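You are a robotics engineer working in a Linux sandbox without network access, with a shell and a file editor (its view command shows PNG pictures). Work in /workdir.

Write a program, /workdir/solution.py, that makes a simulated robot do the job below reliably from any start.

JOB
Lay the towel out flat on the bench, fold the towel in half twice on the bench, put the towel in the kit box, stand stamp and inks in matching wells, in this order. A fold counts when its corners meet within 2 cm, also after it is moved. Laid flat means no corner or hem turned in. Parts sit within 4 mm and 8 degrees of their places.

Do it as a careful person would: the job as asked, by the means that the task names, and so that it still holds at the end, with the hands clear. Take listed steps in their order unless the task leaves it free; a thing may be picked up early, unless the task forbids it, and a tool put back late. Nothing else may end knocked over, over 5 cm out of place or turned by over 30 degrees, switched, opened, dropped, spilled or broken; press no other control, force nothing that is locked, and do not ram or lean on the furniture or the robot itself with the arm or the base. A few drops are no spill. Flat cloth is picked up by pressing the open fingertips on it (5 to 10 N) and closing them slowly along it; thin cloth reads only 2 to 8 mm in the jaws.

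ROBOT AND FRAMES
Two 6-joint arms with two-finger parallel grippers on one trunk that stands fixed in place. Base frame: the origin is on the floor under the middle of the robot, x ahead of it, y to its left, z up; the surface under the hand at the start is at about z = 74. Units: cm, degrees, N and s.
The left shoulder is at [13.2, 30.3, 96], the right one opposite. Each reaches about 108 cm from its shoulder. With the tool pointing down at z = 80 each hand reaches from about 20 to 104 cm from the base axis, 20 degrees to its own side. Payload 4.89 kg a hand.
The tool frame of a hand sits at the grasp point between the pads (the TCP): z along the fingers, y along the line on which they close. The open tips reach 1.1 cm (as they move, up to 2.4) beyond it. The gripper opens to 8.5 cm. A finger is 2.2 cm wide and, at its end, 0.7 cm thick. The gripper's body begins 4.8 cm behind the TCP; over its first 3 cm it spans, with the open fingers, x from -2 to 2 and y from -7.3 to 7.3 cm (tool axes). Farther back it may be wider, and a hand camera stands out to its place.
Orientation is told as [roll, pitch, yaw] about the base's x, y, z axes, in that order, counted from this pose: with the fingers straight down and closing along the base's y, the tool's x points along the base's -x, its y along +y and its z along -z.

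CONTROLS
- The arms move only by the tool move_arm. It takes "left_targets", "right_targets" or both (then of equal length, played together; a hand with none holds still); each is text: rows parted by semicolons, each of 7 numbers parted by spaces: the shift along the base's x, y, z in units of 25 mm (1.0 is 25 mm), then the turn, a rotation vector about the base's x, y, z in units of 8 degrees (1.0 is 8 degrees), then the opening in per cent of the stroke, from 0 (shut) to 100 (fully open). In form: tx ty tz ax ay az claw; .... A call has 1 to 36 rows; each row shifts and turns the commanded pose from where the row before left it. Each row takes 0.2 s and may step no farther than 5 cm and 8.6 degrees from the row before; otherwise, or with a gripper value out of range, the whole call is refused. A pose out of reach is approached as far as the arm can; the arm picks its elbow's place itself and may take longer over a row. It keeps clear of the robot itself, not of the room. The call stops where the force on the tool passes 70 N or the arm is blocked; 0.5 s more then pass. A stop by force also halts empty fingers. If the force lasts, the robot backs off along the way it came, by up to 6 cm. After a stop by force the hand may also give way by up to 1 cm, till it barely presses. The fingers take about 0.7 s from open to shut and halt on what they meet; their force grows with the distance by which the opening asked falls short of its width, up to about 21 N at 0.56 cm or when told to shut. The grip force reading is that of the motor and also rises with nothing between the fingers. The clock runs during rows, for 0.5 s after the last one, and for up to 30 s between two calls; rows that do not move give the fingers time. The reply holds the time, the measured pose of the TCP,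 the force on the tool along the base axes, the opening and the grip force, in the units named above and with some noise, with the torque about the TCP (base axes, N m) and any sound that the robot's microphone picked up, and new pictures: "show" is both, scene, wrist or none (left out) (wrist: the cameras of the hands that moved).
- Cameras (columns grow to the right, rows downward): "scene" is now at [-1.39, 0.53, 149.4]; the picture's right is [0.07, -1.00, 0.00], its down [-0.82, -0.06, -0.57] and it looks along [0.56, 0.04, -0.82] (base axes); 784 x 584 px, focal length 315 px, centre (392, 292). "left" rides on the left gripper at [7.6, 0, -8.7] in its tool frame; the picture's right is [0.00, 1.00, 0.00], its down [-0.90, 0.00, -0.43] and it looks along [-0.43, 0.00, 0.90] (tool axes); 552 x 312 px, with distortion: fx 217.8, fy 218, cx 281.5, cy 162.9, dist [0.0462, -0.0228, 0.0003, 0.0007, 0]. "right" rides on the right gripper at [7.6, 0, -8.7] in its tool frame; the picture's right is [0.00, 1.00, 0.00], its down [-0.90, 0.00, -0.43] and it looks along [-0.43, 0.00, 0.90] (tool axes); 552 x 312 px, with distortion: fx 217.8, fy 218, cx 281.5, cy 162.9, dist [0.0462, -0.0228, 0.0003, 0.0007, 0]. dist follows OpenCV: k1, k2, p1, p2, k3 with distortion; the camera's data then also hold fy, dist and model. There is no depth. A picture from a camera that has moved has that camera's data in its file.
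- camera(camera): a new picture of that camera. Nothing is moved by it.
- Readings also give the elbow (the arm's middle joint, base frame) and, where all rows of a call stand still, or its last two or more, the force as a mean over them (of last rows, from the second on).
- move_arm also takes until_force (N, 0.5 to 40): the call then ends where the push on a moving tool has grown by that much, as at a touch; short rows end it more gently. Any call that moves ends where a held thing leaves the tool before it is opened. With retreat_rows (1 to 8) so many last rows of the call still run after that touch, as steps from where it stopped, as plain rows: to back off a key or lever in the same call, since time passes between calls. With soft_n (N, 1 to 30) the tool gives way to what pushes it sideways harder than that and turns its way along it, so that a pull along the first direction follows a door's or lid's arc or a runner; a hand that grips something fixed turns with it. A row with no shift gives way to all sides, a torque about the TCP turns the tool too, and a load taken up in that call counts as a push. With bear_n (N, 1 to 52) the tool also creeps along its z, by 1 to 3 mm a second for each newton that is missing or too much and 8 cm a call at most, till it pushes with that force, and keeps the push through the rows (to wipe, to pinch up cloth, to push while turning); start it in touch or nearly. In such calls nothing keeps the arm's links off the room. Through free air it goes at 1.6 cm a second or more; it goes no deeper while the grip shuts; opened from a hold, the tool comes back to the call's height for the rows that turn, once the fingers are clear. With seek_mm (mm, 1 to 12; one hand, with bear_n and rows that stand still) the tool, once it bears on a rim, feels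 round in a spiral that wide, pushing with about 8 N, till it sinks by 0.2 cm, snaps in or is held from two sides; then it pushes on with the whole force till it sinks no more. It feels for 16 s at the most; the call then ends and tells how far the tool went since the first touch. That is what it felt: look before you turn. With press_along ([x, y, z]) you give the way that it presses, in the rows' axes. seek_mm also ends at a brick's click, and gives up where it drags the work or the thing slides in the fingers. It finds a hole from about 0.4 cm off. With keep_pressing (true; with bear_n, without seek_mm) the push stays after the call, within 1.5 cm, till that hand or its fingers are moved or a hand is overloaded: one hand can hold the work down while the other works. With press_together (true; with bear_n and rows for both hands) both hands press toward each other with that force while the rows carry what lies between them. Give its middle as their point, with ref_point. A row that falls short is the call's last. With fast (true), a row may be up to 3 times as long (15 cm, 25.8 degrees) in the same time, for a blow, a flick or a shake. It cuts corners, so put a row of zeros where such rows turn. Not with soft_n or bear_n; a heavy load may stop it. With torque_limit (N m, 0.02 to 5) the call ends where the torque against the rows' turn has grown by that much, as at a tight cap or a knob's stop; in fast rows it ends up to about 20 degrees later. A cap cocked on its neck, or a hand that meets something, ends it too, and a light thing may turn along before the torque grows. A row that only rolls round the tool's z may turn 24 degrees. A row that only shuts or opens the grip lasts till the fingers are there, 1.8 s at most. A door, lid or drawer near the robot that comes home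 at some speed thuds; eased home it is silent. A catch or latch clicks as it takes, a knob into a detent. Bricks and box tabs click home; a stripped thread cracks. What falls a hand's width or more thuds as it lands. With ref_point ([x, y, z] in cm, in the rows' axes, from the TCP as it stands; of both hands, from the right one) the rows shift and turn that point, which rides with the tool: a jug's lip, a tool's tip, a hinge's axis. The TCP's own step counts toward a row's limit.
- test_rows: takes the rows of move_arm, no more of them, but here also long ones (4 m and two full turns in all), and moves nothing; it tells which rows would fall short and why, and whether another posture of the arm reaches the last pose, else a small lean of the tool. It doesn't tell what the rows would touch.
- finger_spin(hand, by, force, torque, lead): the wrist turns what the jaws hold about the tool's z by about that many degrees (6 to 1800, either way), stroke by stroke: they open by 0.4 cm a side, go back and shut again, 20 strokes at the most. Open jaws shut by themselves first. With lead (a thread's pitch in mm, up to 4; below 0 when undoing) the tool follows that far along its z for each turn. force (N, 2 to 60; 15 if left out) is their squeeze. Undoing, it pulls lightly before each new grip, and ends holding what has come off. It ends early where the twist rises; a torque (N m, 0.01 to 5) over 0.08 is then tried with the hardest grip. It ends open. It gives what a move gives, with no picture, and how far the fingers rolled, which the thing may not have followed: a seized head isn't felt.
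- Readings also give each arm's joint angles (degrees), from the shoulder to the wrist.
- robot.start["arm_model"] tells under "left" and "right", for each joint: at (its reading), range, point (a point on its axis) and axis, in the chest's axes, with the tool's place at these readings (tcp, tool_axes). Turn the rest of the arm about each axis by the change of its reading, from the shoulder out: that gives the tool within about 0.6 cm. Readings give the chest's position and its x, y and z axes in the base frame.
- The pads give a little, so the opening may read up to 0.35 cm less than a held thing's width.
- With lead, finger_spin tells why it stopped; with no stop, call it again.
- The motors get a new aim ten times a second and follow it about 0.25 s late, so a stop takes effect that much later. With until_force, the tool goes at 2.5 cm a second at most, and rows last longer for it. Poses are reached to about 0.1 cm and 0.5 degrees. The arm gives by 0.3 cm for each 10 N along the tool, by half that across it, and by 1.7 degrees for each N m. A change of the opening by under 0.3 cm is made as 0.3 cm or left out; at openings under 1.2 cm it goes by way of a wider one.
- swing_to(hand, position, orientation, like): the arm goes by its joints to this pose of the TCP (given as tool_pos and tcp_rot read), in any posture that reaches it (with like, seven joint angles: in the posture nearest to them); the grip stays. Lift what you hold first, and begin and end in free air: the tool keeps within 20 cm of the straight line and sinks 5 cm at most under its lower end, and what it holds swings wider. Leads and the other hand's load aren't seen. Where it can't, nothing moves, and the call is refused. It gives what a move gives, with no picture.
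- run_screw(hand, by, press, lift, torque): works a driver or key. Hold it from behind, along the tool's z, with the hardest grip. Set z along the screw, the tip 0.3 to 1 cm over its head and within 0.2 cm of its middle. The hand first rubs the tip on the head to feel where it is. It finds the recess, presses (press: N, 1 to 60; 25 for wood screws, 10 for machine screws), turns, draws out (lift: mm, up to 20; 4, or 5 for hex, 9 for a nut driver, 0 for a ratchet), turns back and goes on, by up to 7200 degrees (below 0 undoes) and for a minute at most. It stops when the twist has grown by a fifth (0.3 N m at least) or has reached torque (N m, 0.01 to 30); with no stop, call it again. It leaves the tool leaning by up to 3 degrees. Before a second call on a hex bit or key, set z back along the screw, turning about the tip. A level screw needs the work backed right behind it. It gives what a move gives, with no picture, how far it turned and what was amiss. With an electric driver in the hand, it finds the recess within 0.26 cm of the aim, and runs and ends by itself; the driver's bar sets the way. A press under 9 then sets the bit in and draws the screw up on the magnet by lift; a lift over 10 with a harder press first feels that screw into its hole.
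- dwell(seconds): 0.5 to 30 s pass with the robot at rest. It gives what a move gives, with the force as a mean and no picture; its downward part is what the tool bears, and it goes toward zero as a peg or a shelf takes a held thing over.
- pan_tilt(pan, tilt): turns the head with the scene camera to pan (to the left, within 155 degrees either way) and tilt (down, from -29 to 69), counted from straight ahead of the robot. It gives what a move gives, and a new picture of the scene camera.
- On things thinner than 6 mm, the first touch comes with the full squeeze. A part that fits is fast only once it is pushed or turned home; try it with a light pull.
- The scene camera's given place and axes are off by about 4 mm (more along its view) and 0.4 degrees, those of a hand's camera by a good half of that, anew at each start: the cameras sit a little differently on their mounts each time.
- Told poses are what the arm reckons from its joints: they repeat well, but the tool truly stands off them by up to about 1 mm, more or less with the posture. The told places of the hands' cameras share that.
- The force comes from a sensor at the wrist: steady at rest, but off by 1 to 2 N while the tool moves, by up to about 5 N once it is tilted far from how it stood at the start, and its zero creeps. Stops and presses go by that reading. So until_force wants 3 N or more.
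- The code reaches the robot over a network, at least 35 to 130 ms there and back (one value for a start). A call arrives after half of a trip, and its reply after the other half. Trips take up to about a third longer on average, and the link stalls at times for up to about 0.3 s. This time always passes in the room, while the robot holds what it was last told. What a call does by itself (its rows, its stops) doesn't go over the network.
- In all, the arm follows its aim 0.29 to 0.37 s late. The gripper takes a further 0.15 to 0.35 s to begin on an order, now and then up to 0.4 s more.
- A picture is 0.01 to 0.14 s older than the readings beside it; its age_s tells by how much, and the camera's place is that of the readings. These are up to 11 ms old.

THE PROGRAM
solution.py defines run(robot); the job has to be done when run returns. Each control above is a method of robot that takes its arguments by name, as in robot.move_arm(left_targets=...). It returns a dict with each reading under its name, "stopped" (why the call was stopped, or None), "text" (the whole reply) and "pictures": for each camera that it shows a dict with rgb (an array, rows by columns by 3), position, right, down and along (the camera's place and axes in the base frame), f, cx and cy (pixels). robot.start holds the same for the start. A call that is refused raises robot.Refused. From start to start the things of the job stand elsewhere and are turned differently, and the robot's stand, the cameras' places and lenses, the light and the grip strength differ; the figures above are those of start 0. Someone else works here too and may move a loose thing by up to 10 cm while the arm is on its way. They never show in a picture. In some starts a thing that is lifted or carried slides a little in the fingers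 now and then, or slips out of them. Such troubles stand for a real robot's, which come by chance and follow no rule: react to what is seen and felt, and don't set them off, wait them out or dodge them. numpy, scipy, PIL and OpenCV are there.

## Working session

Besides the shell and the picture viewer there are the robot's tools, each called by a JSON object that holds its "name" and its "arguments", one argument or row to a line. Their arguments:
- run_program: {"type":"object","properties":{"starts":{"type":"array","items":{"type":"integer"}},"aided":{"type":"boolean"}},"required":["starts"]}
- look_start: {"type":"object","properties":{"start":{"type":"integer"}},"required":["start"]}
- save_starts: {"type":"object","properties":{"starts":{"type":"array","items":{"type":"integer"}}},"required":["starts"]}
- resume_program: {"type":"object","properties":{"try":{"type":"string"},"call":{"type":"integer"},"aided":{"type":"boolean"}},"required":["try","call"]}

Start 0 reads:
time: 0.0
left_tool_pos: [50.96, 53.94, 108.79]
left_tcp_rot: [0.0, 0.0, 0.0]
left_force: [0.0, 0.0, 0.0]
left_torque: [0.0, 0.0, 0.0]
left_grip_width: 8.51
left_grip_force: 0.1
left_joint angles: [-31.6, -5.8, 0.0, 103.5, 97.7, 90.0, -31.6]
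left_elbow: [2.71, 39.17, 138.31]
right_tool_pos: [55.84, 4.99, 106.67]
right_tcp_rot: [0.1, -0.1, 0.0]
right_force: [0.0, 0.0, 0.0]
right_torque: [0.0, 0.0, 0.0]
right_grip_width: 8.51
right_grip_force: 0.0
right_joint angles: [32.0, 25.2, 0.0, 70.1, 95.4, 90.0, 32.0]
right_elbow: [21.0, -31.8, 134.51]
chest position: [0.01, -0.01, 96.0]
chest axes: [[1.0, 0.0, 0.0], [0.0, 1.0, 0.0], [0.0, 0.0, 1.0]]
head pan, tilt: [4.2, 55.5]
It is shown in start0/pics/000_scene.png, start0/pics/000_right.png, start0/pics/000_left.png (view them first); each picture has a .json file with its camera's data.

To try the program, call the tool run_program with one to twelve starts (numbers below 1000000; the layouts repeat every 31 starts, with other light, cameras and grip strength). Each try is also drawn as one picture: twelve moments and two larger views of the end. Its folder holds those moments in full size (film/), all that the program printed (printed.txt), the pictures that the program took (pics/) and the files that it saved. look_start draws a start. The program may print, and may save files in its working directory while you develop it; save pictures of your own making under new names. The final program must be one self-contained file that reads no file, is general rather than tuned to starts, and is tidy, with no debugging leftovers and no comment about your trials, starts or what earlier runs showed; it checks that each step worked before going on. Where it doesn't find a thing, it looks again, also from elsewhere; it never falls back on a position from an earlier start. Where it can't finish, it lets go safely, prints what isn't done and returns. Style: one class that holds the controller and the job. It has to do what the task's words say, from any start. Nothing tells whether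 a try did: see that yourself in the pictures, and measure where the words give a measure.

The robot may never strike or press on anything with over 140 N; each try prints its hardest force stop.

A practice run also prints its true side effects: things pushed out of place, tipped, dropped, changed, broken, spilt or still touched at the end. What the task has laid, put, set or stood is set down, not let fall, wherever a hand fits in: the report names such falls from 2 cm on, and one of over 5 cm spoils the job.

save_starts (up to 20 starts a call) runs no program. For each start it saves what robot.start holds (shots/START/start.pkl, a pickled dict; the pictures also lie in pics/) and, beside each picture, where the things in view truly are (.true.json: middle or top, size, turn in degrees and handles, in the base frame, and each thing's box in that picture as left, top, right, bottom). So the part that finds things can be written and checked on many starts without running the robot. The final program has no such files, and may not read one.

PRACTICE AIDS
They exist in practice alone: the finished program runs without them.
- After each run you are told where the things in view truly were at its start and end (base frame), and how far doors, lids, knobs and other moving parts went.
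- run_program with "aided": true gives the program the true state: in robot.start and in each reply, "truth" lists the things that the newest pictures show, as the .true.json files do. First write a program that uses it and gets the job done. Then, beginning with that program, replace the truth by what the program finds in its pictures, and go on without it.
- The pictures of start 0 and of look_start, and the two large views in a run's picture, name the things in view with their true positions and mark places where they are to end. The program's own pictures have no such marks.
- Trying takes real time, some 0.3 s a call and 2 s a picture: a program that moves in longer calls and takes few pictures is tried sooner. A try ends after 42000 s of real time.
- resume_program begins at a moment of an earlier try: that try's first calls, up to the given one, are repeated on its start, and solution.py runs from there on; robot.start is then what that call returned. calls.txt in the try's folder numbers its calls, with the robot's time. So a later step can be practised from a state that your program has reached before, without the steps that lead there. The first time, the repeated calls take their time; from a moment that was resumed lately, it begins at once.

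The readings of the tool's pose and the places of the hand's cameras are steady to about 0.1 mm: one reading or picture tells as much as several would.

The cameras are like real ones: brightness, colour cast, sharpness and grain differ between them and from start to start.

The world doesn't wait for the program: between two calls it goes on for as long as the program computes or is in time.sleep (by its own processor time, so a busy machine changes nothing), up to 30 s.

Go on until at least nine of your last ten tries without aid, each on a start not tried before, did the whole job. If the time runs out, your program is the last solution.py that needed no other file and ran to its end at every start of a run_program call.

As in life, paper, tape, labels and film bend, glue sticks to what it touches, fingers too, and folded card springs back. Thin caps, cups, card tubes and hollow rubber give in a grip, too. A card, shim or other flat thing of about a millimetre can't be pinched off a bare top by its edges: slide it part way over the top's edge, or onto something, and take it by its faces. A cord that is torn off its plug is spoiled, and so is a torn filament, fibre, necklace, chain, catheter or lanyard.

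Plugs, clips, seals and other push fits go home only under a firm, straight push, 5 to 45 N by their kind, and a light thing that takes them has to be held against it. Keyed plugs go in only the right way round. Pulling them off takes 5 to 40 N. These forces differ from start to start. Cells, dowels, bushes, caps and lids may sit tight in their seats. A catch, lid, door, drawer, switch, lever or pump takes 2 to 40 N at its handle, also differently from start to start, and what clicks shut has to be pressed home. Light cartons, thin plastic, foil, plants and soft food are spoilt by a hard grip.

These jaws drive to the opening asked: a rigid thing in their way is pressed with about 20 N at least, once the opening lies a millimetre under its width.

```bash
cd /workdir && ls -laR . | head -50 && cat start0/pics/*.json; nproc; free -g; python3 -c "import cv2, scipy, numpy; print(cv2.__version__, scipy.__version__, numpy.__version__)"; pip list 2>/dev/null
```

```text
.:
total 16
drwxr-xr-x  4 agent agent 4096 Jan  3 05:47 .
drwxr-xr-x 22 root  root  4096 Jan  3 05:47 ..
drwxr-xr-x  2 agent agent 4096 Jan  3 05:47 pics
drwxr-xr-x  3 agent agent 4096 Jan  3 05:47 start0

./pics:
total 8
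drwxr-xr-x 2 agent agent 4096 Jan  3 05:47 .
drwxr-xr-x 4 agent agent 4096 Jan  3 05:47 ..

./start0:
total 12
drwxr-xr-x 3 agent agent 4096 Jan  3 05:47 .
drwxr-xr-x 4 agent agent 4096 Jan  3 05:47 ..
drwxr-xr-x 2 agent agent 4096 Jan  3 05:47 pics

./start0/pics:
total 1144
drwxr-xr-x 2 agent agent   4096 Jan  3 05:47 .
drwxr-xr-x 3 agent agent   4096 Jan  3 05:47 ..
-rw-r--r-- 1 agent agent    273 Jan  1  1970 000_left.json
-rw-r--r-- 1 agent agent 262547 Jan  1  1970 000_left.png
-rw-r--r-- 1 agent agent    271 Jan  1  1970 000_right.json
-rw-r--r-- 1 agent agent 230690 Jan  1  1970 000_right.png
-rw-r--r-- 1 agent agent    194 Jan  1  1970 000_scene.json
-rw-r--r-- 1 agent agent 648639 Jan  1  1970 000_scene.png
{"position": [43.53, 53.93, 117.52], "right": [0.0004, 1.0, -0.0004], "down": [0.9026, -0.0001, 0.4305], "along": [0.4305, -0.0005, -0.9026], "f": 217.8, "cx": 281.5, "cy": 162.9, "fy": 218.0, "dist": [0.0462, -0.0228, 0.0003, 0.0007, 0], "model": "radial", "age_s": 0.108}{"position": [48.25, 5.02, 115.46], "right": [-0.0004, 1.0, 0.0015], "down": [0.9017, -0.0004, 0.4323], "along": [0.4323, 0.0015, -0.9017], "f": 217.8, "cx": 281.5, "cy": 162.9, "fy": 218.0, "dist": [0.0462, -0.0228, 0.0003, 0.0007, 0], "model": "radial", "age_s": 0.118}{"position": [-1.39, 0.53, 149.4], "right": [0.0735, -0.9973, 0.0], "down": [-0.8221, -0.0605, -0.5661], "along": [0.5646, 0.0416, -0.8243], "f": 314.6, "cx": 392.0, "cy": 292.0, "age_s": 0.088}2
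               total        used        free      shared  buff/cache   available
Mem:               3           0           3           0           0           3
Swap:              0           0           0
4.12.0 1.16.1 2.3.5
```

View /workdir/start0/pics/000_scene.png

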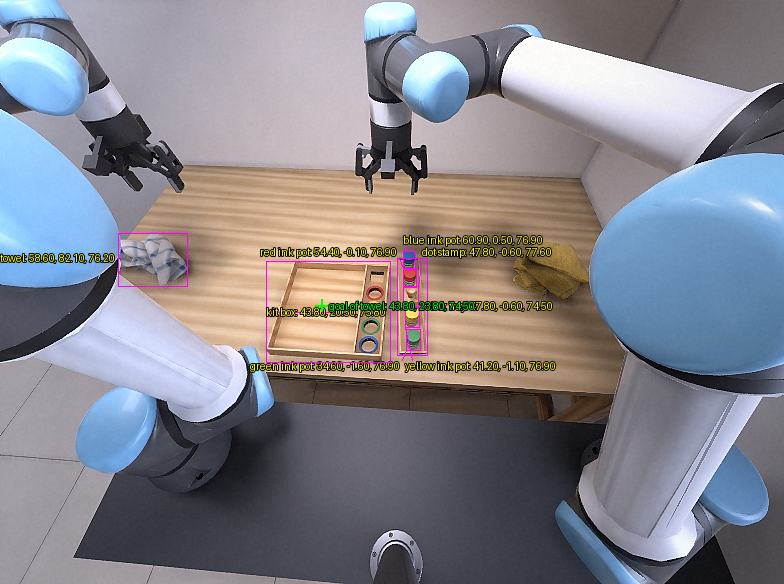

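View /workdir/start0/pics/000_right.png

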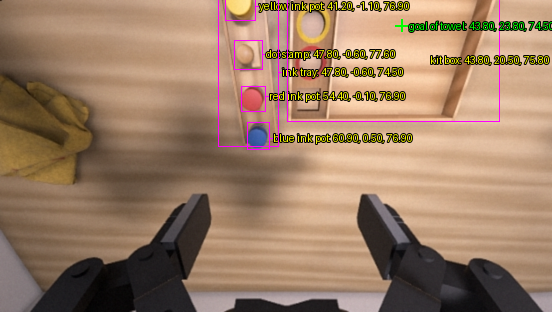

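View /workdir/start0/pics/000_left.png

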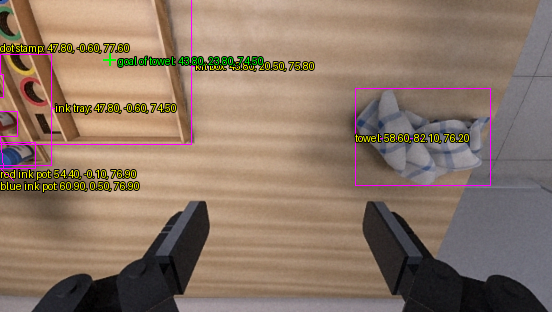

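{"name": "save_starts", "arguments": {
  "starts": [0,1,2,3,4,5,6,7,8,9,10,11,12,13,14,15,16,17,18,19]
}}

```text
shots/0: start.pkl, pics/000_scene.true.json, pics/000_right.true.json, pics/000_left.true.json
shots/1: start.pkl, pics/000_scene.true.json, pics/000_right.true.json, pics/000_left.true.json
shots/2: start.pkl, pics/000_scene.true.json, pics/000_right.true.json, pics/000_left.true.json
shots/3: start.pkl, pics/000_scene.true.json, pics/000_right.true.json, pics/000_left.true.json
shots/4: start.pkl, pics/000_scene.true.json, pics/000_right.true.json, pics/000_left.true.json
shots/5: start.pkl, pics/000_scene.true.json, pics/000_right.true.json, pics/000_left.true.json
shots/6: start.pkl, pics/000_scene.true.json, pics/000_right.true.json, pics/000_left.true.json
shots/7: start.pkl, pics/000_scene.true.json, pics/000_right.true.json, pics/000_left.true.json
shots/8: start.pkl, pics/000_scene.true.json, pics/000_right.true.json, pics/000_left.true.json
shots/9: start.pkl, pics/000_scene.true.json, pics/000_right.true.json, pics/000_left.true.json
shots/10: start.pkl, pics/000_scene.true.json, pics/000_right.true.json, pics/000_left.true.json
shots/11: start.pkl, pics/000_scene.true.json, pics/000_right.true.json, pics/000_left.true.json
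shots/12: start.pkl, pics/000_scene.true.json, pics/000_right.true.json, pics/000_left.true.json
shots/13: start.pkl, pics/000_scene.true.json, pics/000_right.true.json, pics/000_left.true.json
shots/14: start.pkl, pics/000_scene.true.json, pics/000_right.true.json, pics/000_left.true.json
shots/15: start.pkl, pics/000_scene.true.json, pics/000_right.true.json, pics/000_left.true.json
shots/16: start.pkl, pics/000_scene.true.json, pics/000_right.true.json, pics/000_left.true.json
shots/17: start.pkl, pics/000_scene.true.json, pics/000_right.true.json, pics/000_left.true.json
shots/18: start.pkl, pics/000_scene.true.json, pics/000_right.true.json, pics/000_left.true.json
shots/19: start.pkl, pics/000_scene.true.json, pics/000_right.true.json, pics/000_left.true.json
```

```bash
cd /workdir && ls -R shots/0; cat shots/0/pics/000_scene.true.json; echo; python3 -c "
import pickle
d=pickle.load(open('shots/0/start.pkl','rb'))
for k,v in d.items():
    if k=='pictures':
        for c,p in v.items(): print(c,{a:(b if a!='rgb' else b.shape) for a,b in p.items()})
    else: print(k,repr(v))
"
```

```text
shots/0:
pics
start.pkl

shots/0/pics:
000_left.json
000_left.png
000_left.true.json
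000_right.json
000_right.png
000_right.true.json
000_scene.json
000_scene.png
000_scene.true.json
{"time_s": 0.0, "things": [{"name": "towel", "centre": [58.6, 82.1, 76.2], "corners": [[49.2, 72.6, 74.6], [54.8, 68.0, 75.3], [67.0, 88.4, 74.3], [53.9, 94.4, 74.1]], "top_z": 80.3, "own_corners": [[53.9, 94.4, 74.1], [63.9, 83.2, 74.1], [48.6, 74.0, 74.4], [61.6, 92.4, 74.1]], "lies_open": 0.18, "box": [118, 233, 187, 286]}, {"name": "bench", "top": [67.3, 15.5, 74.0], "size": [158.0, 83.0], "yaw": -90.0}, {"name": "kit box", "top": [43.8, 23.8, 74.5], "size": [21.0, 27.6], "yaw": -90.0}, {"name": "dot stamp", "centre": [47.8, -0.6, 77.6], "size": [3.8, 3.8, 6.3], "yaw": -175.0, "tilt": 0, "foot_top_z": [74.5, 80.8], "box": [403, 286, 418, 306]}, {"name": "red ink pot", "centre": [54.4, -0.1, 76.9], "size": [3.6, 3.6, 4.9], "yaw": -85.0, "tilt": 0, "foot_top_z": [74.5, 79.4], "box": [403, 268, 416, 287]}, {"name": "yellow ink pot", "centre": [41.2, -1.1, 76.9], "size": [3.6, 3.6, 4.9], "yaw": -85.0, "tilt": 0, "foot_top_z": [74.5, 79.4], "box": [405, 307, 419, 327]}, {"name": "green ink pot", "centre": [34.6, -1.6, 76.9], "size": [3.6, 3.6, 4.9], "yaw": -85.0, "tilt": 0, "foot_top_z": [74.5, 79.4], "box": [406, 329, 420, 350]}, {"name": "blue ink pot", "centre": [60.9, 0.5, 76.9], "size": [3.6, 3.6, 4.9], "yaw": -85.0, "tilt": 0, "foot_top_z": [74.5, 79.4], "box": [403, 251, 415, 269]}, {"name": "ink tray", "centre": [47.8, -0.6, 74.5], "size": [7.0, 32.0, 1.1], "yaw": -85.0, "tilt": 0, "foot_top_z": [74.0, 75.1], "box": [397, 258, 427, 355]}, {"name": "kit box", "centre": [43.8, 20.5, 75.8], "size": [29.0, 29.0, 3.6], "yaw": -90.0, "tilt": 0, "foot_top_z": [74.0, 77.6], "box": [266, 261, 390, 362]}]}
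stopped None
text 'time: 0.0\nleft_tool_pos: [50.96, 53.94, 108.79]\nleft_tcp_rot: [0.0, 0.0, 0.0]\nleft_force: [0.0, 0.0, 0.0]\nleft_torque: [0.0, 0.0, 0.0]\nleft_grip_width: 8.51\nleft_grip_force: 0.1\nleft_joint angles: [-31.6, -5.8, 0.0, 103.5, 97.7, 90.0, -31.6]\nleft_elbow: [2.71, 39.17, 138.31]\nright_tool_pos: [55.84, 4.99, 106.67]\nright_tcp_rot: [0.1, -0.1, 0.0]\nright_force: [0.0, 0.0, 0.0]\nright_torque: [0.0, 0.0, 0.0]\nright_grip_width: 8.51\nright_grip_force: 0.0\nright_joint angles: [32.0, 25.2, 0.0, 70.1, 95.4, 90.0, 32.0]\nright_elbow: [21.0, -31.8, 134.51]\nchest position: [0.01, -0.01, 96.0]\nchest axes: [[1.0, 0.0, 0.0], [0.0, 1.0, 0.0], [0.0, 0.0, 1.0]]\nhead pan, tilt: [4.2, 55.5]'
time 0.0
left_tool_pos [50.96, 53.94, 108.79]
left_tcp_rot [0.0, 0.0, 0.0]
left_force [0.0, 0.0, 0.0]
left_torque [0.0, 0.0, 0.0]
left_grip_width 8.51
left_grip_force 0.1
left_joint angles [-31.6, -5.8, 0.0, 103.5, 97.7, 90.0, -31.6]
left_elbow [2.71, 39.17, 138.31]
right_tool_pos [55.84, 4.99, 106.67]
right_tcp_rot [0.1, -0.1, 0.0]
right_force [0.0, 0.0, 0.0]
right_torque [0.0, 0.0, 0.0]
right_grip_width 8.51
right_grip_force 0.0
right_joint angles [32.0, 25.2, 0.0, 70.1, 95.4, 90.0, 32.0]
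right_elbow [21.0, -31.8, 134.51]
chest position [0.01, -0.01, 96.0]
chest axes [[1.0, 0.0, 0.0], [0.0, 1.0, 0.0], [0.0, 0.0, 1.0]]
head pan, tilt [4.2, 55.5]
scene {'position': array([ -1.39,   0.53, 149.4 ]), 'right': array([ 0.0735, -0.9973,  0.    ]), 'down': array([-0.8221, -0.0605, -0.5661]), 'along': array([ 0.5646,  0.0416, -0.8243]), 'f': 314.6, 'cx': 392.0, 'cy': 292.0, 'age_s': 0.088, 'rgb': (584, 784, 3)}
right {'position': array([ 48.25,   5.02, 115.46]), 'right': array([-4.0e-04,  1.0e+00,  1.5e-03]), 'down': array([ 9.017e-01, -4.000e-04,  4.323e-01]), 'along': array([ 0.4323,  0.0015, -0.9017]), 'f': 217.8, 'cx': 281.5, 'cy': 162.9, 'fy': 218.0, 'dist': array([ 0.0462, -0.0228,  0.0003,  0.0007,  0.    ]), 'model': 'radial', 'age_s': 0.118, 'rgb': (312, 552, 3)}
left {'position': array([ 43.53,  53.93, 117.52]), 'right': array([ 4.e-04,  1.e+00, -4.e-04]), 'down': array([ 9.026e-01, -1.000e-04,  4.305e-01]), 'along': array([ 4.305e-01, -5.000e-04, -9.026e-01]), 'f': 217.8, 'cx': 281.5, 'cy': 162.9, 'fy': 218.0, 'dist': array([ 0.0462, -0.0228,  0.0003,  0.0007,  0.    ]), 'model': 'radial', 'age_s': 0.108, 'rgb': (312, 552, 3)}
arm_model {'left': {'at': [-31.65, -5.79, 0.0, 103.53, 97.7, 89.98, -31.64], 'range': [[-170.0, 170.0], [-95.0, 112.0], [0.0, 0.0], [2.0, 164.0], [-66.0, 273.0], [-170.0, 170.0], [-175.0, 175.0]], 'point': [[6.0, 42.0, 0.0], [13.24, 30.25, 0.0], [13.24, 30.25, 0.0], [2.72, 39.16, 42.28], [35.79, 59.54, 37.0], [42.45, 48.72, 37.0], [50.96, 53.96, 26.99]], 'axis': [[0.0, 0.0, -1.0], [-0.5247, 0.8513, 0.0], [0.0, 0.0, 0.0], [-0.5247, 0.8513, 0.0], [0.5247, -0.8513, 0.0], [0.8513, 0.5247, -0.0007], [0.0005, 0.0007, 1.0]], 'slides': [False, False, False, False, False, False, False], 'tcp': [50.95, 53.96, 12.79], 'tool_axes': [[-1.0, -0.0002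, 0.0005], [-0.0002, 1.0, -0.0007], [-0.0005, -0.0007, -1.0]]}, 'right': {'at': [32.02, 25.17, 0.0, 70.12, 95.41, 89.97, 31.97], 'range': [[-170.0, 170.0], [-95.0, 112.0], [0.0, 0.0], [2.0, 164.0], [-66.0, 273.0], [-170.0, 170.0], [-175.0, 175.0]], 'point': [[6.0, -42.0, 0.0], [-1.32, -30.3, 0.0], [-1.32, -30.3, 0.0], [20.95, -31.83, 38.47], [54.05, -11.13, 34.85], [47.32, -0.36, 34.85], [55.81, 4.95, 24.87]], 'axis': [[0.0, 0.0, 1.0], [-0.5301, 0.8479, 0.0], [0.0, 0.0, 0.0], [-0.5301, 0.8479, 0.0], [0.5301, -0.8479, 0.0], [-0.8479, -0.5301, -0.0021], [0.0015, 0.0015, -1.0]], 'slides': [False, False, False, False, False, False, False], 'tcp': [55.83, 4.98, 10.67], 'tool_axes': [[-1.0, -0.0008, -0.0015], [-0.0008, 1.0, 0.0015], [0.0015, 0.0015, -1.0]]}}
```

```bash
cd /workdir && mkdir -p tmp && python3 -c "
import json,pickle,numpy as np,cv2
for s in range(20):
    d=pickle.load(open(f'shots/{s}/start.pkl','rb'))
    T={}
    for c in ['scene','left','right']:
        for t in json.load(open(f'shots/{s}/pics/000_{c}.true.json'))['things']:
            T[t['name']+('_top' if 'top' in t else '')]=t
    print('---',s,d['left_tool_pos'],d['right_tool_pos'],d['head pan, tilt'],d['chest position'],d['pictures']['scene']['f'],d['pictures']['left']['f'])
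    for k,t in T.items():
        print('  ',k,{a:b for a,b in t.items() if a not in('name','box','tilt','corners')})
" | head -150
```

```text
--- 0 [50.96, 53.94, 108.79] [55.84, 4.99, 106.67] [4.2, 55.5] [0.01, -0.01, 96.0] 314.6 217.8
   towel {'centre': [58.6, 82.1, 76.2], 'top_z': 80.3, 'own_corners': [[53.9, 94.4, 74.1], [63.9, 83.2, 74.1], [48.6, 74.0, 74.4], [61.6, 92.4, 74.1]], 'lies_open': 0.18}
   bench_top {'top': [67.3, 15.5, 74.0], 'size': [158.0, 83.0], 'yaw': -90.0}
   kit box_top {'top': [43.8, 23.8, 74.5], 'size': [21.0, 27.6], 'yaw': -90.0}
   dot stamp {'centre': [47.8, -0.6, 77.6], 'size': [3.8, 3.8, 6.3], 'yaw': -175.0, 'foot_top_z': [74.5, 80.8]}
   red ink pot {'centre': [54.4, -0.1, 76.9], 'size': [3.6, 3.6, 4.9], 'yaw': -85.0, 'foot_top_z': [74.5, 79.4]}
   yellow ink pot {'centre': [41.2, -1.1, 76.9], 'size': [3.6, 3.6, 4.9], 'yaw': -85.0, 'foot_top_z': [74.5, 79.4]}
   green ink pot {'centre': [34.6, -1.6, 76.9], 'size': [3.6, 3.6, 4.9], 'yaw': -85.0, 'foot_top_z': [74.5, 79.4]}
   blue ink pot {'centre': [60.9, 0.5, 76.9], 'size': [3.6, 3.6, 4.9], 'yaw': -85.0, 'foot_top_z': [74.5, 79.4]}
   ink tray {'centre': [47.8, -0.6, 74.5], 'size': [7.0, 32.0, 1.1], 'yaw': -85.0, 'foot_top_z': [74.0, 75.1]}
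   kit box {'centre': [43.8, 20.5, 75.8], 'size': [29.0, 29.0, 3.6], 'yaw': -90.0, 'foot_top_z': [74.0, 77.6]}
--- 1 [54.81, 11.81, 100.44] [60.6, -49.8, 100.54] [-2.9, 48.7] [-0.01, -0.02, 95.99] 309.8 217.8
   towel {'centre': [75.6, 25.4, 76.8], 'top_z': 84.2, 'own_corners': [[71.7, 38.5, 74.1], [82.8, 27.7, 74.1], [62.9, 14.8, 74.1], [74.1, 34.4, 78.4]], 'lies_open': 0.15}
   bench_top {'top': [82.3, -29.5, 74.0], 'size': [158.0, 83.0], 'yaw': -90.0}
   kit box_top {'top': [58.8, -21.2, 74.5], 'size': [21.0, 27.6], 'yaw': -90.0}
   dot stamp {'centre': [59.9, -47.3, 77.6], 'size': [3.8, 3.8, 6.3], 'yaw': -177.0, 'foot_top_z': [74.5, 80.8]}
   red ink pot {'centre': [66.5, -47.0, 76.9], 'size': [3.6, 3.6, 4.9], 'yaw': -87.0, 'foot_top_z': [74.5, 79.4]}
   yellow ink pot {'centre': [53.4, -47.7, 76.9], 'size': [3.6, 3.6, 4.9], 'yaw': -87.0, 'foot_top_z': [74.5, 79.4]}
   green ink pot {'centre': [46.8, -48.0, 76.9], 'size': [3.6, 3.6, 4.9], 'yaw': -87.0, 'foot_top_z': [74.5, 79.4]}
   blue ink pot {'centre': [73.1, -46.6, 76.9], 'size': [3.6, 3.6, 4.9], 'yaw': -87.0, 'foot_top_z': [74.5, 79.4]}
   ink tray {'centre': [59.9, -47.3, 74.5], 'size': [7.0, 32.0, 1.1], 'yaw': -87.0, 'foot_top_z': [74.0, 75.1]}
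   kit box {'centre': [58.8, -24.5, 75.8], 'size': [29.0, 29.0, 3.6], 'yaw': -90.0, 'foot_top_z': [74.0, 77.6]}
--- 2 [40.61, 50.33, 109.17] [56.05, -1.31, 105.1] [6.1, 56.5] [0.0, 0.02, 96.01] 359.9 217.8
   towel {'centre': [64.0, 68.7, 76.2], 'top_z': 81.4, 'own_corners': [[56.5, 79.6, 74.1], [69.2, 70.8, 74.1], [53.1, 56.8, 74.2], [65.1, 79.3, 74.1]], 'lies_open': 0.17}
   bench_top {'top': [67.3, 10.5, 74.0], 'size': [158.0, 83.0], 'yaw': -90.0}
   kit box_top {'top': [43.8, 18.8, 74.5], 'size': [21.0, 27.6], 'yaw': -90.0}
   dot stamp {'centre': [47.8, -6.9, 77.6], 'size': [3.8, 3.8, 6.3], 'yaw': 179.0, 'foot_top_z': [74.5, 80.8]}
   red ink pot {'centre': [54.1, -6.0, 76.9], 'size': [3.6, 3.6, 4.9], 'yaw': 98.0, 'foot_top_z': [74.5, 79.4]}
   yellow ink pot {'centre': [41.2, -6.8, 76.9], 'size': [3.6, 3.6, 4.9], 'yaw': -91.0, 'foot_top_z': [74.5, 79.4]}
   green ink pot {'centre': [34.6, -6.7, 76.9], 'size': [3.6, 3.6, 4.9], 'yaw': -91.0, 'foot_top_z': [74.5, 79.4]}
   blue ink pot {'centre': [61.0, -7.2, 76.9], 'size': [3.6, 3.6, 4.9], 'yaw': -91.0, 'foot_top_z': [74.5, 79.4]}
   ink tray {'centre': [47.8, -6.9, 74.5], 'size': [7.0, 32.0, 1.1], 'yaw': -91.0, 'foot_top_z': [74.0, 75.1]}
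   kit box {'centre': [43.8, 15.5, 75.8], 'size': [29.0, 29.0, 3.6], 'yaw': -90.0, 'foot_top_z': [74.0, 77.6]}
--- 3 [63.66, 24.36, 106.74] [53.14, -34.25, 101.39] [7.6, 50.0] [-0.0, 0.02, 96.0] 306.2 217.8
   towel {'centre': [79.0, 38.4, 76.7], 'top_z': 81.7, 'own_corners': [[74.9, 51.4, 74.1], [85.2, 40.2, 74.1], [67.4, 31.9, 74.1], [78.8, 51.9, 77.3]], 'lies_open': 0.17}
   bench_top {'top': [82.3, -19.5, 74.0], 'size': [158.0, 83.0], 'yaw': -90.0}
   kit box_top {'top': [58.8, -11.2, 74.5], 'size': [21.0, 27.6], 'yaw': -90.0}
   dot stamp {'centre': [59.2, -36.7, 77.8], 'size': [3.8, 3.8, 6.3], 'yaw': 178.0, 'foot_top_z': [74.5, 81.1]}
   red ink pot {'centre': [67.3, -35.8, 76.9], 'size': [3.6, 3.6, 4.9], 'yaw': -55.0, 'foot_top_z': [74.5, 79.4]}
   yellow ink pot {'centre': [53.2, -38.3, 76.9], 'size': [3.6, 3.6, 4.9], 'yaw': -82.0, 'foot_top_z': [74.5, 79.4]}
   green ink pot {'centre': [46.7, -39.2, 76.9], 'size': [3.6, 3.6, 4.9], 'yaw': -82.0, 'foot_top_z': [74.5, 79.4]}
   blue ink pot {'centre': [72.8, -35.6, 76.9], 'size': [3.6, 3.6, 4.9], 'yaw': -82.0, 'foot_top_z': [74.5, 79.4]}
   ink tray {'centre': [59.8, -37.4, 74.5], 'size': [7.0, 32.0, 1.1], 'yaw': -82.0, 'foot_top_z': [74.0, 75.1]}
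   kit box {'centre': [58.8, -14.5, 75.8], 'size': [29.0, 29.0, 3.6], 'yaw': -90.0, 'foot_top_z': [74.0, 77.6]}
--- 4 [51.78, 21.47, 105.7] [65.14, -35.17, 106.96] [10.1, 50.2] [0.0, -0.01, 96.0] 356.8 217.8
   towel {'centre': [75.1, 41.6, 76.3], 'top_z': 80.5, 'own_corners': [[68.3, 52.7, 74.1], [80.9, 44.3, 74.1], [68.9, 32.4, 74.1], [69.4, 52.3, 74.3]], 'lies_open': 0.17}
   bench_top {'top': [87.3, -14.5, 74.0], 'size': [158.0, 83.0], 'yaw': -90.0}
   kit box_top {'top': [63.8, -6.2, 74.5], 'size': [21.0, 27.6], 'yaw': -90.0}
   dot stamp {'centre': [68.7, -31.5, 77.6], 'size': [3.8, 3.8, 6.3], 'yaw': -172.0, 'foot_top_z': [74.5, 80.8]}
   red ink pot {'centre': [75.2, -30.6, 76.9], 'size': [3.6, 3.6, 4.9], 'yaw': -82.0, 'foot_top_z': [74.5, 79.4]}
   yellow ink pot {'centre': [62.2, -32.4, 76.9], 'size': [3.6, 3.6, 4.9], 'yaw': -82.0, 'foot_top_z': [74.5, 79.4]}
   green ink pot {'centre': [55.6, -33.3, 76.9], 'size': [3.6, 3.6, 4.9], 'yaw': -82.0, 'foot_top_z': [74.5, 79.4]}
   blue ink pot {'centre': [81.8, -29.7, 76.9], 'size': [3.6, 3.6, 4.9], 'yaw': -82.0, 'foot_top_z': [74.5, 79.4]}
   ink tray {'centre': [68.7, -31.5, 74.5], 'size': [7.0, 32.0, 1.1], 'yaw': -82.0, 'foot_top_z': [74.0, 75.1]}
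   kit box {'centre': [63.8, -9.5, 75.8], 'size': [29.0, 29.0, 3.6], 'yaw': -90.0, 'foot_top_z': [74.0, 77.6]}
--- 5 [55.99, 2.39, 102.19] [50.48, -43.16, 103.07] [-2.8, 38.2] [0.0, 0.0, 96.0] 379.9 217.8
   towel {'centre': [82.5, 28.4, 76.5], 'top_z': 80.8, 'own_corners': [[81.6, 41.9, 74.1], [87.7, 27.5, 74.1], [71.2, 27.6, 74.1], [88.0, 37.8, 74.1]], 'lies_open': 0.2}
   bench_top {'top': [97.3, -34.5, 74.0], 'size': [158.0, 83.0], 'yaw': -90.0}
   kit box_top {'top': [73.8, -26.2, 74.5], 'size': [21.0, 27.6], 'yaw': -90.0}
   dot stamp {'centre': [73.4, -54.0, 77.6], 'size': [3.8, 3.8, 6.3], 'yaw': 179.0, 'foot_top_z': [74.5, 80.8]}
   red ink pot {'centre': [78.7, -53.9, 76.9], 'size': [3.6, 3.6, 4.9], 'yaw': -12.0, 'foot_top_z': [74.5, 79.4]}
   yellow ink pot {'centre': [66.8, -53.9, 76.9], 'size': [3.6, 3.6, 4.9], 'yaw': -91.0, 'foot_top_z': [74.5, 79.4]}
   green ink pot {'centre': [60.2, -53.7, 76.9], 'size': [3.6, 3.6, 4.9], 'yaw': -91.0, 'foot_top_z': [74.5, 79.4]}
   blue ink pot {'centre': [86.6, -54.3, 76.9], 'size': [3.6, 3.6, 4.9], 'yaw': -91.0, 'foot_top_z': [74.5, 79.4]}
   kit box {'centre': [73.8, -29.5, 75.8], 'size': [29.0, 29.0, 3.6], 'yaw': -90.0, 'foot_top_z': [74.0, 77.6]}
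   ink tray {'centre': [73.4, -54.0, 74.5], 'size': [7.0, 32.0, 1.1], 'yaw': -91.0, 'foot_top_z': [74.0, 75.1]}
--- 6 [54.39, 13.57, 104.98] [67.62, -41.33, 107.49] [2.5, 47.5] [-0.0, -0.01, 96.0] 360.0 217.8
   towel {'centre': [79.7, 32.9, 76.8], 'top_z': 83.2, 'own_corners': [[80.4, 46.1, 74.1], [85.2, 31.4, 74.1], [64.9, 29.6, 74.1], [82.0, 40.7, 78.9]], 'lies_open': 0.17}
   bench_top {'top': [87.3, -24.5, 74.0], 'size': [158.0, 83.0], 'yaw': -90.0}
   kit box_top {'top': [63.8, -16.2, 74.5], 'size': [21.0, 27.6], 'yaw': -90.0}
   dot stamp {'centre': [67.1, -43.4, 77.6], 'size': [3.8, 3.8, 6.3], 'yaw': -81.0, 'foot_top_z': [74.5, 80.8]}
   red ink pot {'centre': [74.3, -41.4, 76.9], 'size': [3.6, 3.6, 4.9], 'yaw': -80.0, 'foot_top_z': [74.5, 79.4]}
   yellow ink pot {'centre': [61.3, -43.8, 76.9], 'size': [3.6, 3.6, 4.9], 'yaw': -80.0, 'foot_top_z': [74.5, 79.4]}
   green ink pot {'centre': [54.8, -45.0, 76.9], 'size': [3.6, 3.6, 4.9], 'yaw': -80.0, 'foot_top_z': [74.5, 79.4]}
   blue ink pot {'centre': [80.8, -40.2, 76.9], 'size': [3.6, 3.6, 4.9], 'yaw': -80.0, 'foot_top_z': [74.5, 79.4]}
   ink tray {'centre': [67.8, -42.6, 74.5], 'size': [7.0, 32.0, 1.1], 'yaw': -80.0, 'foot_top_z': [74.0, 75.1]}
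   kit box {'centre': [63.8, -19.5, 75.8], 'size': [29.0, 29.0, 3.6], 'yaw': -90.0, 'foot_top_z': [74.0, 77.6]}
--- 7 [64.24, 7.64, 99.87] [61.56, -48.12, 99.77] [1.5, 51.3] [0.01, -0.0, 96.01] 295.6 217.8
   towel {'centre': [60.6, 33.3, 76.6], 'top_z': 82.2, 'own_corners': [[58.7, 46.6, 74.1], [66.7, 32.7, 74.1], [50.8, 26.0, 74.1], [65.0, 42.7, 76.1]], 'lies_open': 0.16}
   bench_top {'top': [77.3, -24.5, 74.0], 'size': [158.0, 83.0], 'yaw': -90.0}
   kit box_top {'top': [53.8, -16.2, 74.5], 'size': [21.0, 27.6], 'yaw': -90.0}
   dot stamp {'centre': [56.8, -43.5, 77.6], 'size': [3.8, 3.8, 6.3], 'yaw': -176.0, 'foot_top_z': [74.5, 80.8]}
   red ink pot {'centre': [63.4, -43.1, 76.9], 'size': [3.6, 3.6, 4.9], 'yaw': -86.0, 'foot_top_z': [74.5, 79.4]}
   yellow ink pot {'centre': [50.3, -44.0, 76.9], 'size': [3.6, 3.6, 4.9], 'yaw': -86.0, 'foot_top_z': [74.5, 79.4]}
   green ink pot {'centre': [43.7, -44.4, 76.9], 'size': [3.6, 3.6, 4.9], 'yaw': -86.0, 'foot_top_z': [74.5, 79.4]}
   blue ink pot {'centre': [70.0, -42.6, 76.9], 'size': [3.6, 3.6, 4.9], 'yaw': -86.0, 'foot_top_z': [74.5, 79.4]}
   ink tray {'centre': [56.8, -43.5, 74.5], 'size': [7.0, 32.0, 1.1], 'yaw': -86.0, 'foot_top_z': [74.0, 75.1]}
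   kit box {'centre': [53.8, -19.5, 75.8], 'size': [29.0, 29.0, 3.6], 'yaw': -90.0, 'foot_top_z': [74.0, 77.6]}
   yellow t-shirt {'centre': [72.0, -82.5, 76.2], 'top_z': 80.5, 'own_corners': [[67.0, -84.8, 74.3], [72.4, -81.9, 74.2], [75.3, -88.7, 74.1], [67.6, -71.0, 74.1]], 'lies_open': 0.22, 'neck': [76.6, -79.0, 74.2]}
--- 8 [55.45, 8.16, 109.16] [65.2, -42.29, 108.06] [5.8, 56.6] [0.02, -0.0, 96.02] 321.2 217.8
   towel {'centre': [55.6, 36.4, 76.4], 'top_z': 81.4, 'own_corners': [[50.2, 48.7, 74.1], [60.9, 37.1, 74.1], [44.8, 27.1, 74.1], [58.8, 45.9, 74.1]], 'lies_open': 0.18}
   bench_top {'top': [67.3, -24.5, 74.0], 'size': [158.0, 83.0], 'yaw': -90.0}
   kit box_top {'top': [43.8, -16.2, 74.5], 'size': [21.0, 27.6], 'yaw': -90.0}
   dot stamp {'centre': [48.0, -42.9, 77.6], 'size': [3.8, 3.8, 6.3], 'yaw': -170.0, 'foot_top_z': [74.5, 80.8]}
   red ink pot {'centre': [54.5, -41.7, 76.9], 'size': [3.6, 3.6, 4.9], 'yaw': -80.0, 'foot_top_z': [74.5, 79.4]}
   yellow ink pot {'centre': [42.3, -42.9, 76.9], 'size': [3.6, 3.6, 4.9], 'yaw': -169.0, 'foot_top_z': [74.5, 79.4]}
   green ink pot {'centre': [35.0, -45.2, 76.9], 'size': [3.6, 3.6, 4.9], 'yaw': -80.0, 'foot_top_z': [74.5, 79.4]}
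   blue ink pot {'centre': [61.0, -40.5, 76.9], 'size': [3.6, 3.6, 4.9], 'yaw': -80.0, 'foot_top_z': [74.5, 79.4]}
   ink tray {'centre': [48.0, -42.9, 74.5], 'size': [7.0, 32.0, 1.1], 'yaw': -80.0, 'foot_top_z': [74.0, 75.1]}
   kit box {'centre': [43.8, -19.5, 75.8], 'size': [29.0, 29.0, 3.6], 'yaw': -90.0, 'foot_top_z': [74.0, 77.6]}
--- 9 [55.57, 7.36, 108.5] [55.28, -32.18, 102.53] [-0.5, 44.7] [0.0, -0.0, 96.0] 307.1 217.8
   towel {'centre': [85.5, 32.2, 76.3], 'top_z': 81.7, 'own_corners': [[83.5, 45.6, 74.1], [91.1, 31.8, 74.1], [71.7, 26.9, 74.1], [89.0, 45.1, 74.7]], 'lies_open': 0.2}
   bench_top {'top': [92.3, -29.5, 74.0], 'size': [158.0, 83.0], 'yaw': -90.0}
   kit box_top {'top': [68.8, -21.2, 74.5], 'size': [21.0, 27.6], 'yaw': -90.0}
   dot stamp {'centre': [72.2, -46.4, 77.6], 'size': [3.8, 3.8, 6.3], 'yaw': -174.0, 'foot_top_z': [74.5, 80.8]}
   red ink pot {'centre': [78.7, -45.6, 76.9], 'size': [3.6, 3.6, 4.9], 'yaw': -84.0, 'foot_top_z': [74.5, 79.4]}
   yellow ink pot {'centre': [65.6, -47.1, 76.9], 'size': [3.6, 3.6, 4.9], 'yaw': -84.0, 'foot_top_z': [74.5, 79.4]}
   green ink pot {'centre': [59.1, -47.8, 76.9], 'size': [3.6, 3.6, 4.9], 'yaw': -84.0, 'foot_top_z': [74.5, 79.4]}
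   blue ink pot {'centre': [85.3, -44.9, 76.9], 'size': [3.6, 3.6, 4.9], 'yaw': -84.0, 'foot_top_z': [74.5, 79.4]}
   kit box {'centre': [68.8, -24.5, 75.8], 'size': [29.0, 29.0, 3.6], 'yaw': -90.0, 'foot_top_z': [74.0, 77.6]}
   ink tray {'centre': [72.2, -46.4, 74.5], 'size': [7.0, 32.0, 1.1], 'yaw': -84.0, 'foot_top_z': [74.0, 75.1]}
--- 10 [60.72, 17.32, 108.81] [47.78, -35.82, 107.22] [-1.7, 46.9] [0.01, 0.01, 96.01] 352.6 217.8
   towel {'centre': [85.7, 27.0, 76.7], 'top_z': 81.7, 'own_corners': [[83.1, 39.9, 74.1], [91.9, 27.6, 74.1], [73.6, 20.6, 74.1], [87.4, 39.4, 76.0]], 'lies_open': 0.18}
   bench_top {'top': [92.3, -29.5, 74.0], 'size': [158.0, 83.0], 'yaw': -90.0}
   kit box_top {'top': [68.8, -21.2, 74.5], 'size': [21.0, 27.6], 'yaw': -90.0}
   dot stamp {'centre': [69.6, -46.9, 77.6], 'size': [3.8, 3.8, 6.3], 'yaw': 172.0, 'foot_top_z': [74.5, 80.8]}
   red ink pot {'centre': [76.1, -47.9, 76.9], 'size': [3.6, 3.6, 4.9], 'yaw': -98.0, 'foot_top_z': [74.5, 79.4]}
   yellow ink pot {'centre': [63.0, -46.0, 76.9], 'size': [3.6, 3.6, 4.9], 'yaw': -98.0, 'foot_top_z': [74.5, 79.4]}
   green ink pot {'centre': [56.5, -45.0, 76.9], 'size': [3.6, 3.6, 4.9], 'yaw': -98.0, 'foot_top_z': [74.5, 79.4]}
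   blue ink pot {'centre': [82.6, -48.8, 76.9], 'size': [3.6, 3.6, 4.9], 'yaw': -98.0, 'foot_top_z': [74.5, 79.4]}
   kit box {'centre': [68.8, -24.5, 75.8], 'size': [29.0, 29.0, 3.6], 'yaw': -90.0, 'foot_top_z': [74.0, 77.6]}
   ink tray {'centre': [69.6, -46.9, 74.5], 'size': [7.0, 32.0, 1.1], 'yaw': -98.0, 'foot_top_z': [74.0, 75.1]}
--- 11 [56.15, 20.98, 106.48] [60.39, -23.97, 109.44] [-5.9, 59.0] [0.0, 0.01, 96.0] 350.8 217.8
   towel {'centre': [51.0, 49.5, 76.4], 'top_z': 81.3, 'own_corners': [[47.1, 62.4, 74.2], [57.1, 50.6, 74.1], [39.1, 42.3, 74.1], [48.7, 59.0, 77.1]], 'lies_open': 0.17}
   bench_top {'top': [62.3, -9.5, 74.0], 'size': [158.0, 83.0], 'yaw': -90.0}
   kit box_top {'top': [38.8, -1.2, 74.5], 'size': [21.0, 27.6], 'yaw': -90.0}
   dot stamp {'centre': [43.6, -28.6, 77.6], 'size': [3.8, 3.8, 6.3], 'yaw': 178.0, 'foot_top_z': [74.5, 80.8]}
   red ink pot {'centre': [50.6, -30.0, 76.9], 'size': [3.6, 3.6, 4.9], 'yaw': -94.0, 'foot_top_z': [74.5, 79.4]}
   yellow ink pot {'centre': [37.0, -28.3, 76.9], 'size': [3.6, 3.6, 4.9], 'yaw': -92.0, 'foot_top_z': [74.5, 79.4]}
   green ink pot {'centre': [30.4, -28.1, 76.9], 'size': [3.6, 3.6, 4.9], 'yaw': -92.0, 'foot_top_z': [74.5, 79.4]}
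   blue ink pot {'centre': [56.8, -29.2, 76.9], 'size': [3.6, 3.6, 4.9], 'yaw': -92.0, 'foot_top_z': [74.5, 79.4]}
   ink tray {'centre': [43.6, -28.6, 74.5], 'size': [7.0, 32.0, 1.1], 'yaw': -92.0, 'foot_top_z': [74.0, 75.1]}
   kit box {'centre': [38.8, -4.5, 75.8], 'size': [29.0, 29.0, 3.6], 'yaw': -90.0, 'foot_top_z': [74.0, 77.6]}
--- 12 [42.22, 45.43, 102.68] [47.09, 5.8, 108.15] [7.0, 57.4] [0.0, -0.01, 96.01] 352.2 217.8
   towel {'centre': [57.1, 67.9, 76.3], 'top_z': 81.7, 'own_corners': [[51.2, 80.2, 74.1], [62.8, 69.7, 74.1], [49.2, 58.2, 74.5], [58.3, 79.4, 75.4]], 'lies_open': 0.19}
   bench_top {'top': [62.3, 10.5, 74.0], 'size': [158.0, 83.0], 'yaw': -90.0}
   kit box_top {'top': [38.8, 18.8, 74.5], 'size': [21.0, 27.6], 'yaw': -90.0}
   dot stamp {'centre': [40.7, -8.0, 77.6], 'size': [3.8, 3.8, 6.3], 'yaw': -177.0, 'foot_top_z': [74.5, 80.8]}
   red ink pot {'centre': [47.3, -7.6, 76.9], 'size': [3.6, 3.6, 4.9], 'yaw': -87.0, 'foot_top_z': [74.5, 79.4]}
   yellow ink pot {'centre': [34.1, -8.3, 76.9], 'size': [3.6, 3.6, 4.9], 'yaw': -87.0, 'foot_top_z': [74.5, 79.4]}
   green ink pot {'centre': [27.5, -8.6, 76.9], 'size': [3.6, 3.6, 4.9], 'yaw': -87.0, 'foot_top_z': [74.5, 79.4]}
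   blue ink pot {'centre': [53.9, -7.3, 76.9], 'size': [3.6, 3.6, 4.9], 'yaw': -87.0, 'foot_top_z': [74.5, 79.4]}
   kit box {'centre': [38.8, 15.5, 75.8], 'size': [29.0, 29.0, 3.6], 'yaw': -90.0, 'foot_top_z': [74.0, 77.6]}
   ink tray {'centre': [40.7, -8.0, 74.5], 'size': [7.0, 32.0, 1.1], 'yaw': -87.0, 'foot_top_z': [74.0, 75.1]}
--- 13 [47.65, 57.46, 108.73] [47.37, 3.39, 100.44] [7.9, 60.1] [-0.01, -0.0, 95.99] 352.3 217.8
   towel {'centre': [46.3, 68.1, 76.6], 'top_z': 82.9, 'own_corners': [[41.5, 80.5, 74.1], [52.8, 69.6, 74.1], [33.2, 57.7, 74.1], [46.9, 77.6, 78.0]], 'lies_open': 0.17}
   bench_top {'top': [62.3, 10.5, 74.0], 'size': [158.0, 83.0], 'yaw': -90.0}
   kit box_top {'top': [38.8, 18.8, 74.5], 'size': [21.0, 27.6], 'yaw': -90.0}
   dot stamp {'centre': [41.3, -6.8, 77.6], 'size': [3.8, 3.8, 6.3], 'yaw': 175.0, 'foot_top_z': [74.5, 80.8]}
   red ink pot {'centre': [47.9, -7.4, 76.9], 'size': [3.6, 3.6, 4.9], 'yaw': -95.0, 'foot_top_z': [74.5, 79.4]}
```

```bash
cd /workdir && python3 -c "
import json,pickle,numpy as np,cv2
for g in range(5):
    ims=[]
    for s in range(g*4,g*4+4):
        d=pickle.load(open(f'shots/{s}/start.pkl','rb'))
        im=d['pictures']['scene']['rgb'][:,:,::-1].copy()
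        cv2.putText(im,str(s),(10,30),0,1,(0,0,255),2)
        ims.append(im)
    cv2.imwrite(f'tmp/m{g}.png',np.vstack([np.hstack(ims[:2]),np.hstack(ims[2:])]))
"
```

```text
(no output)
```

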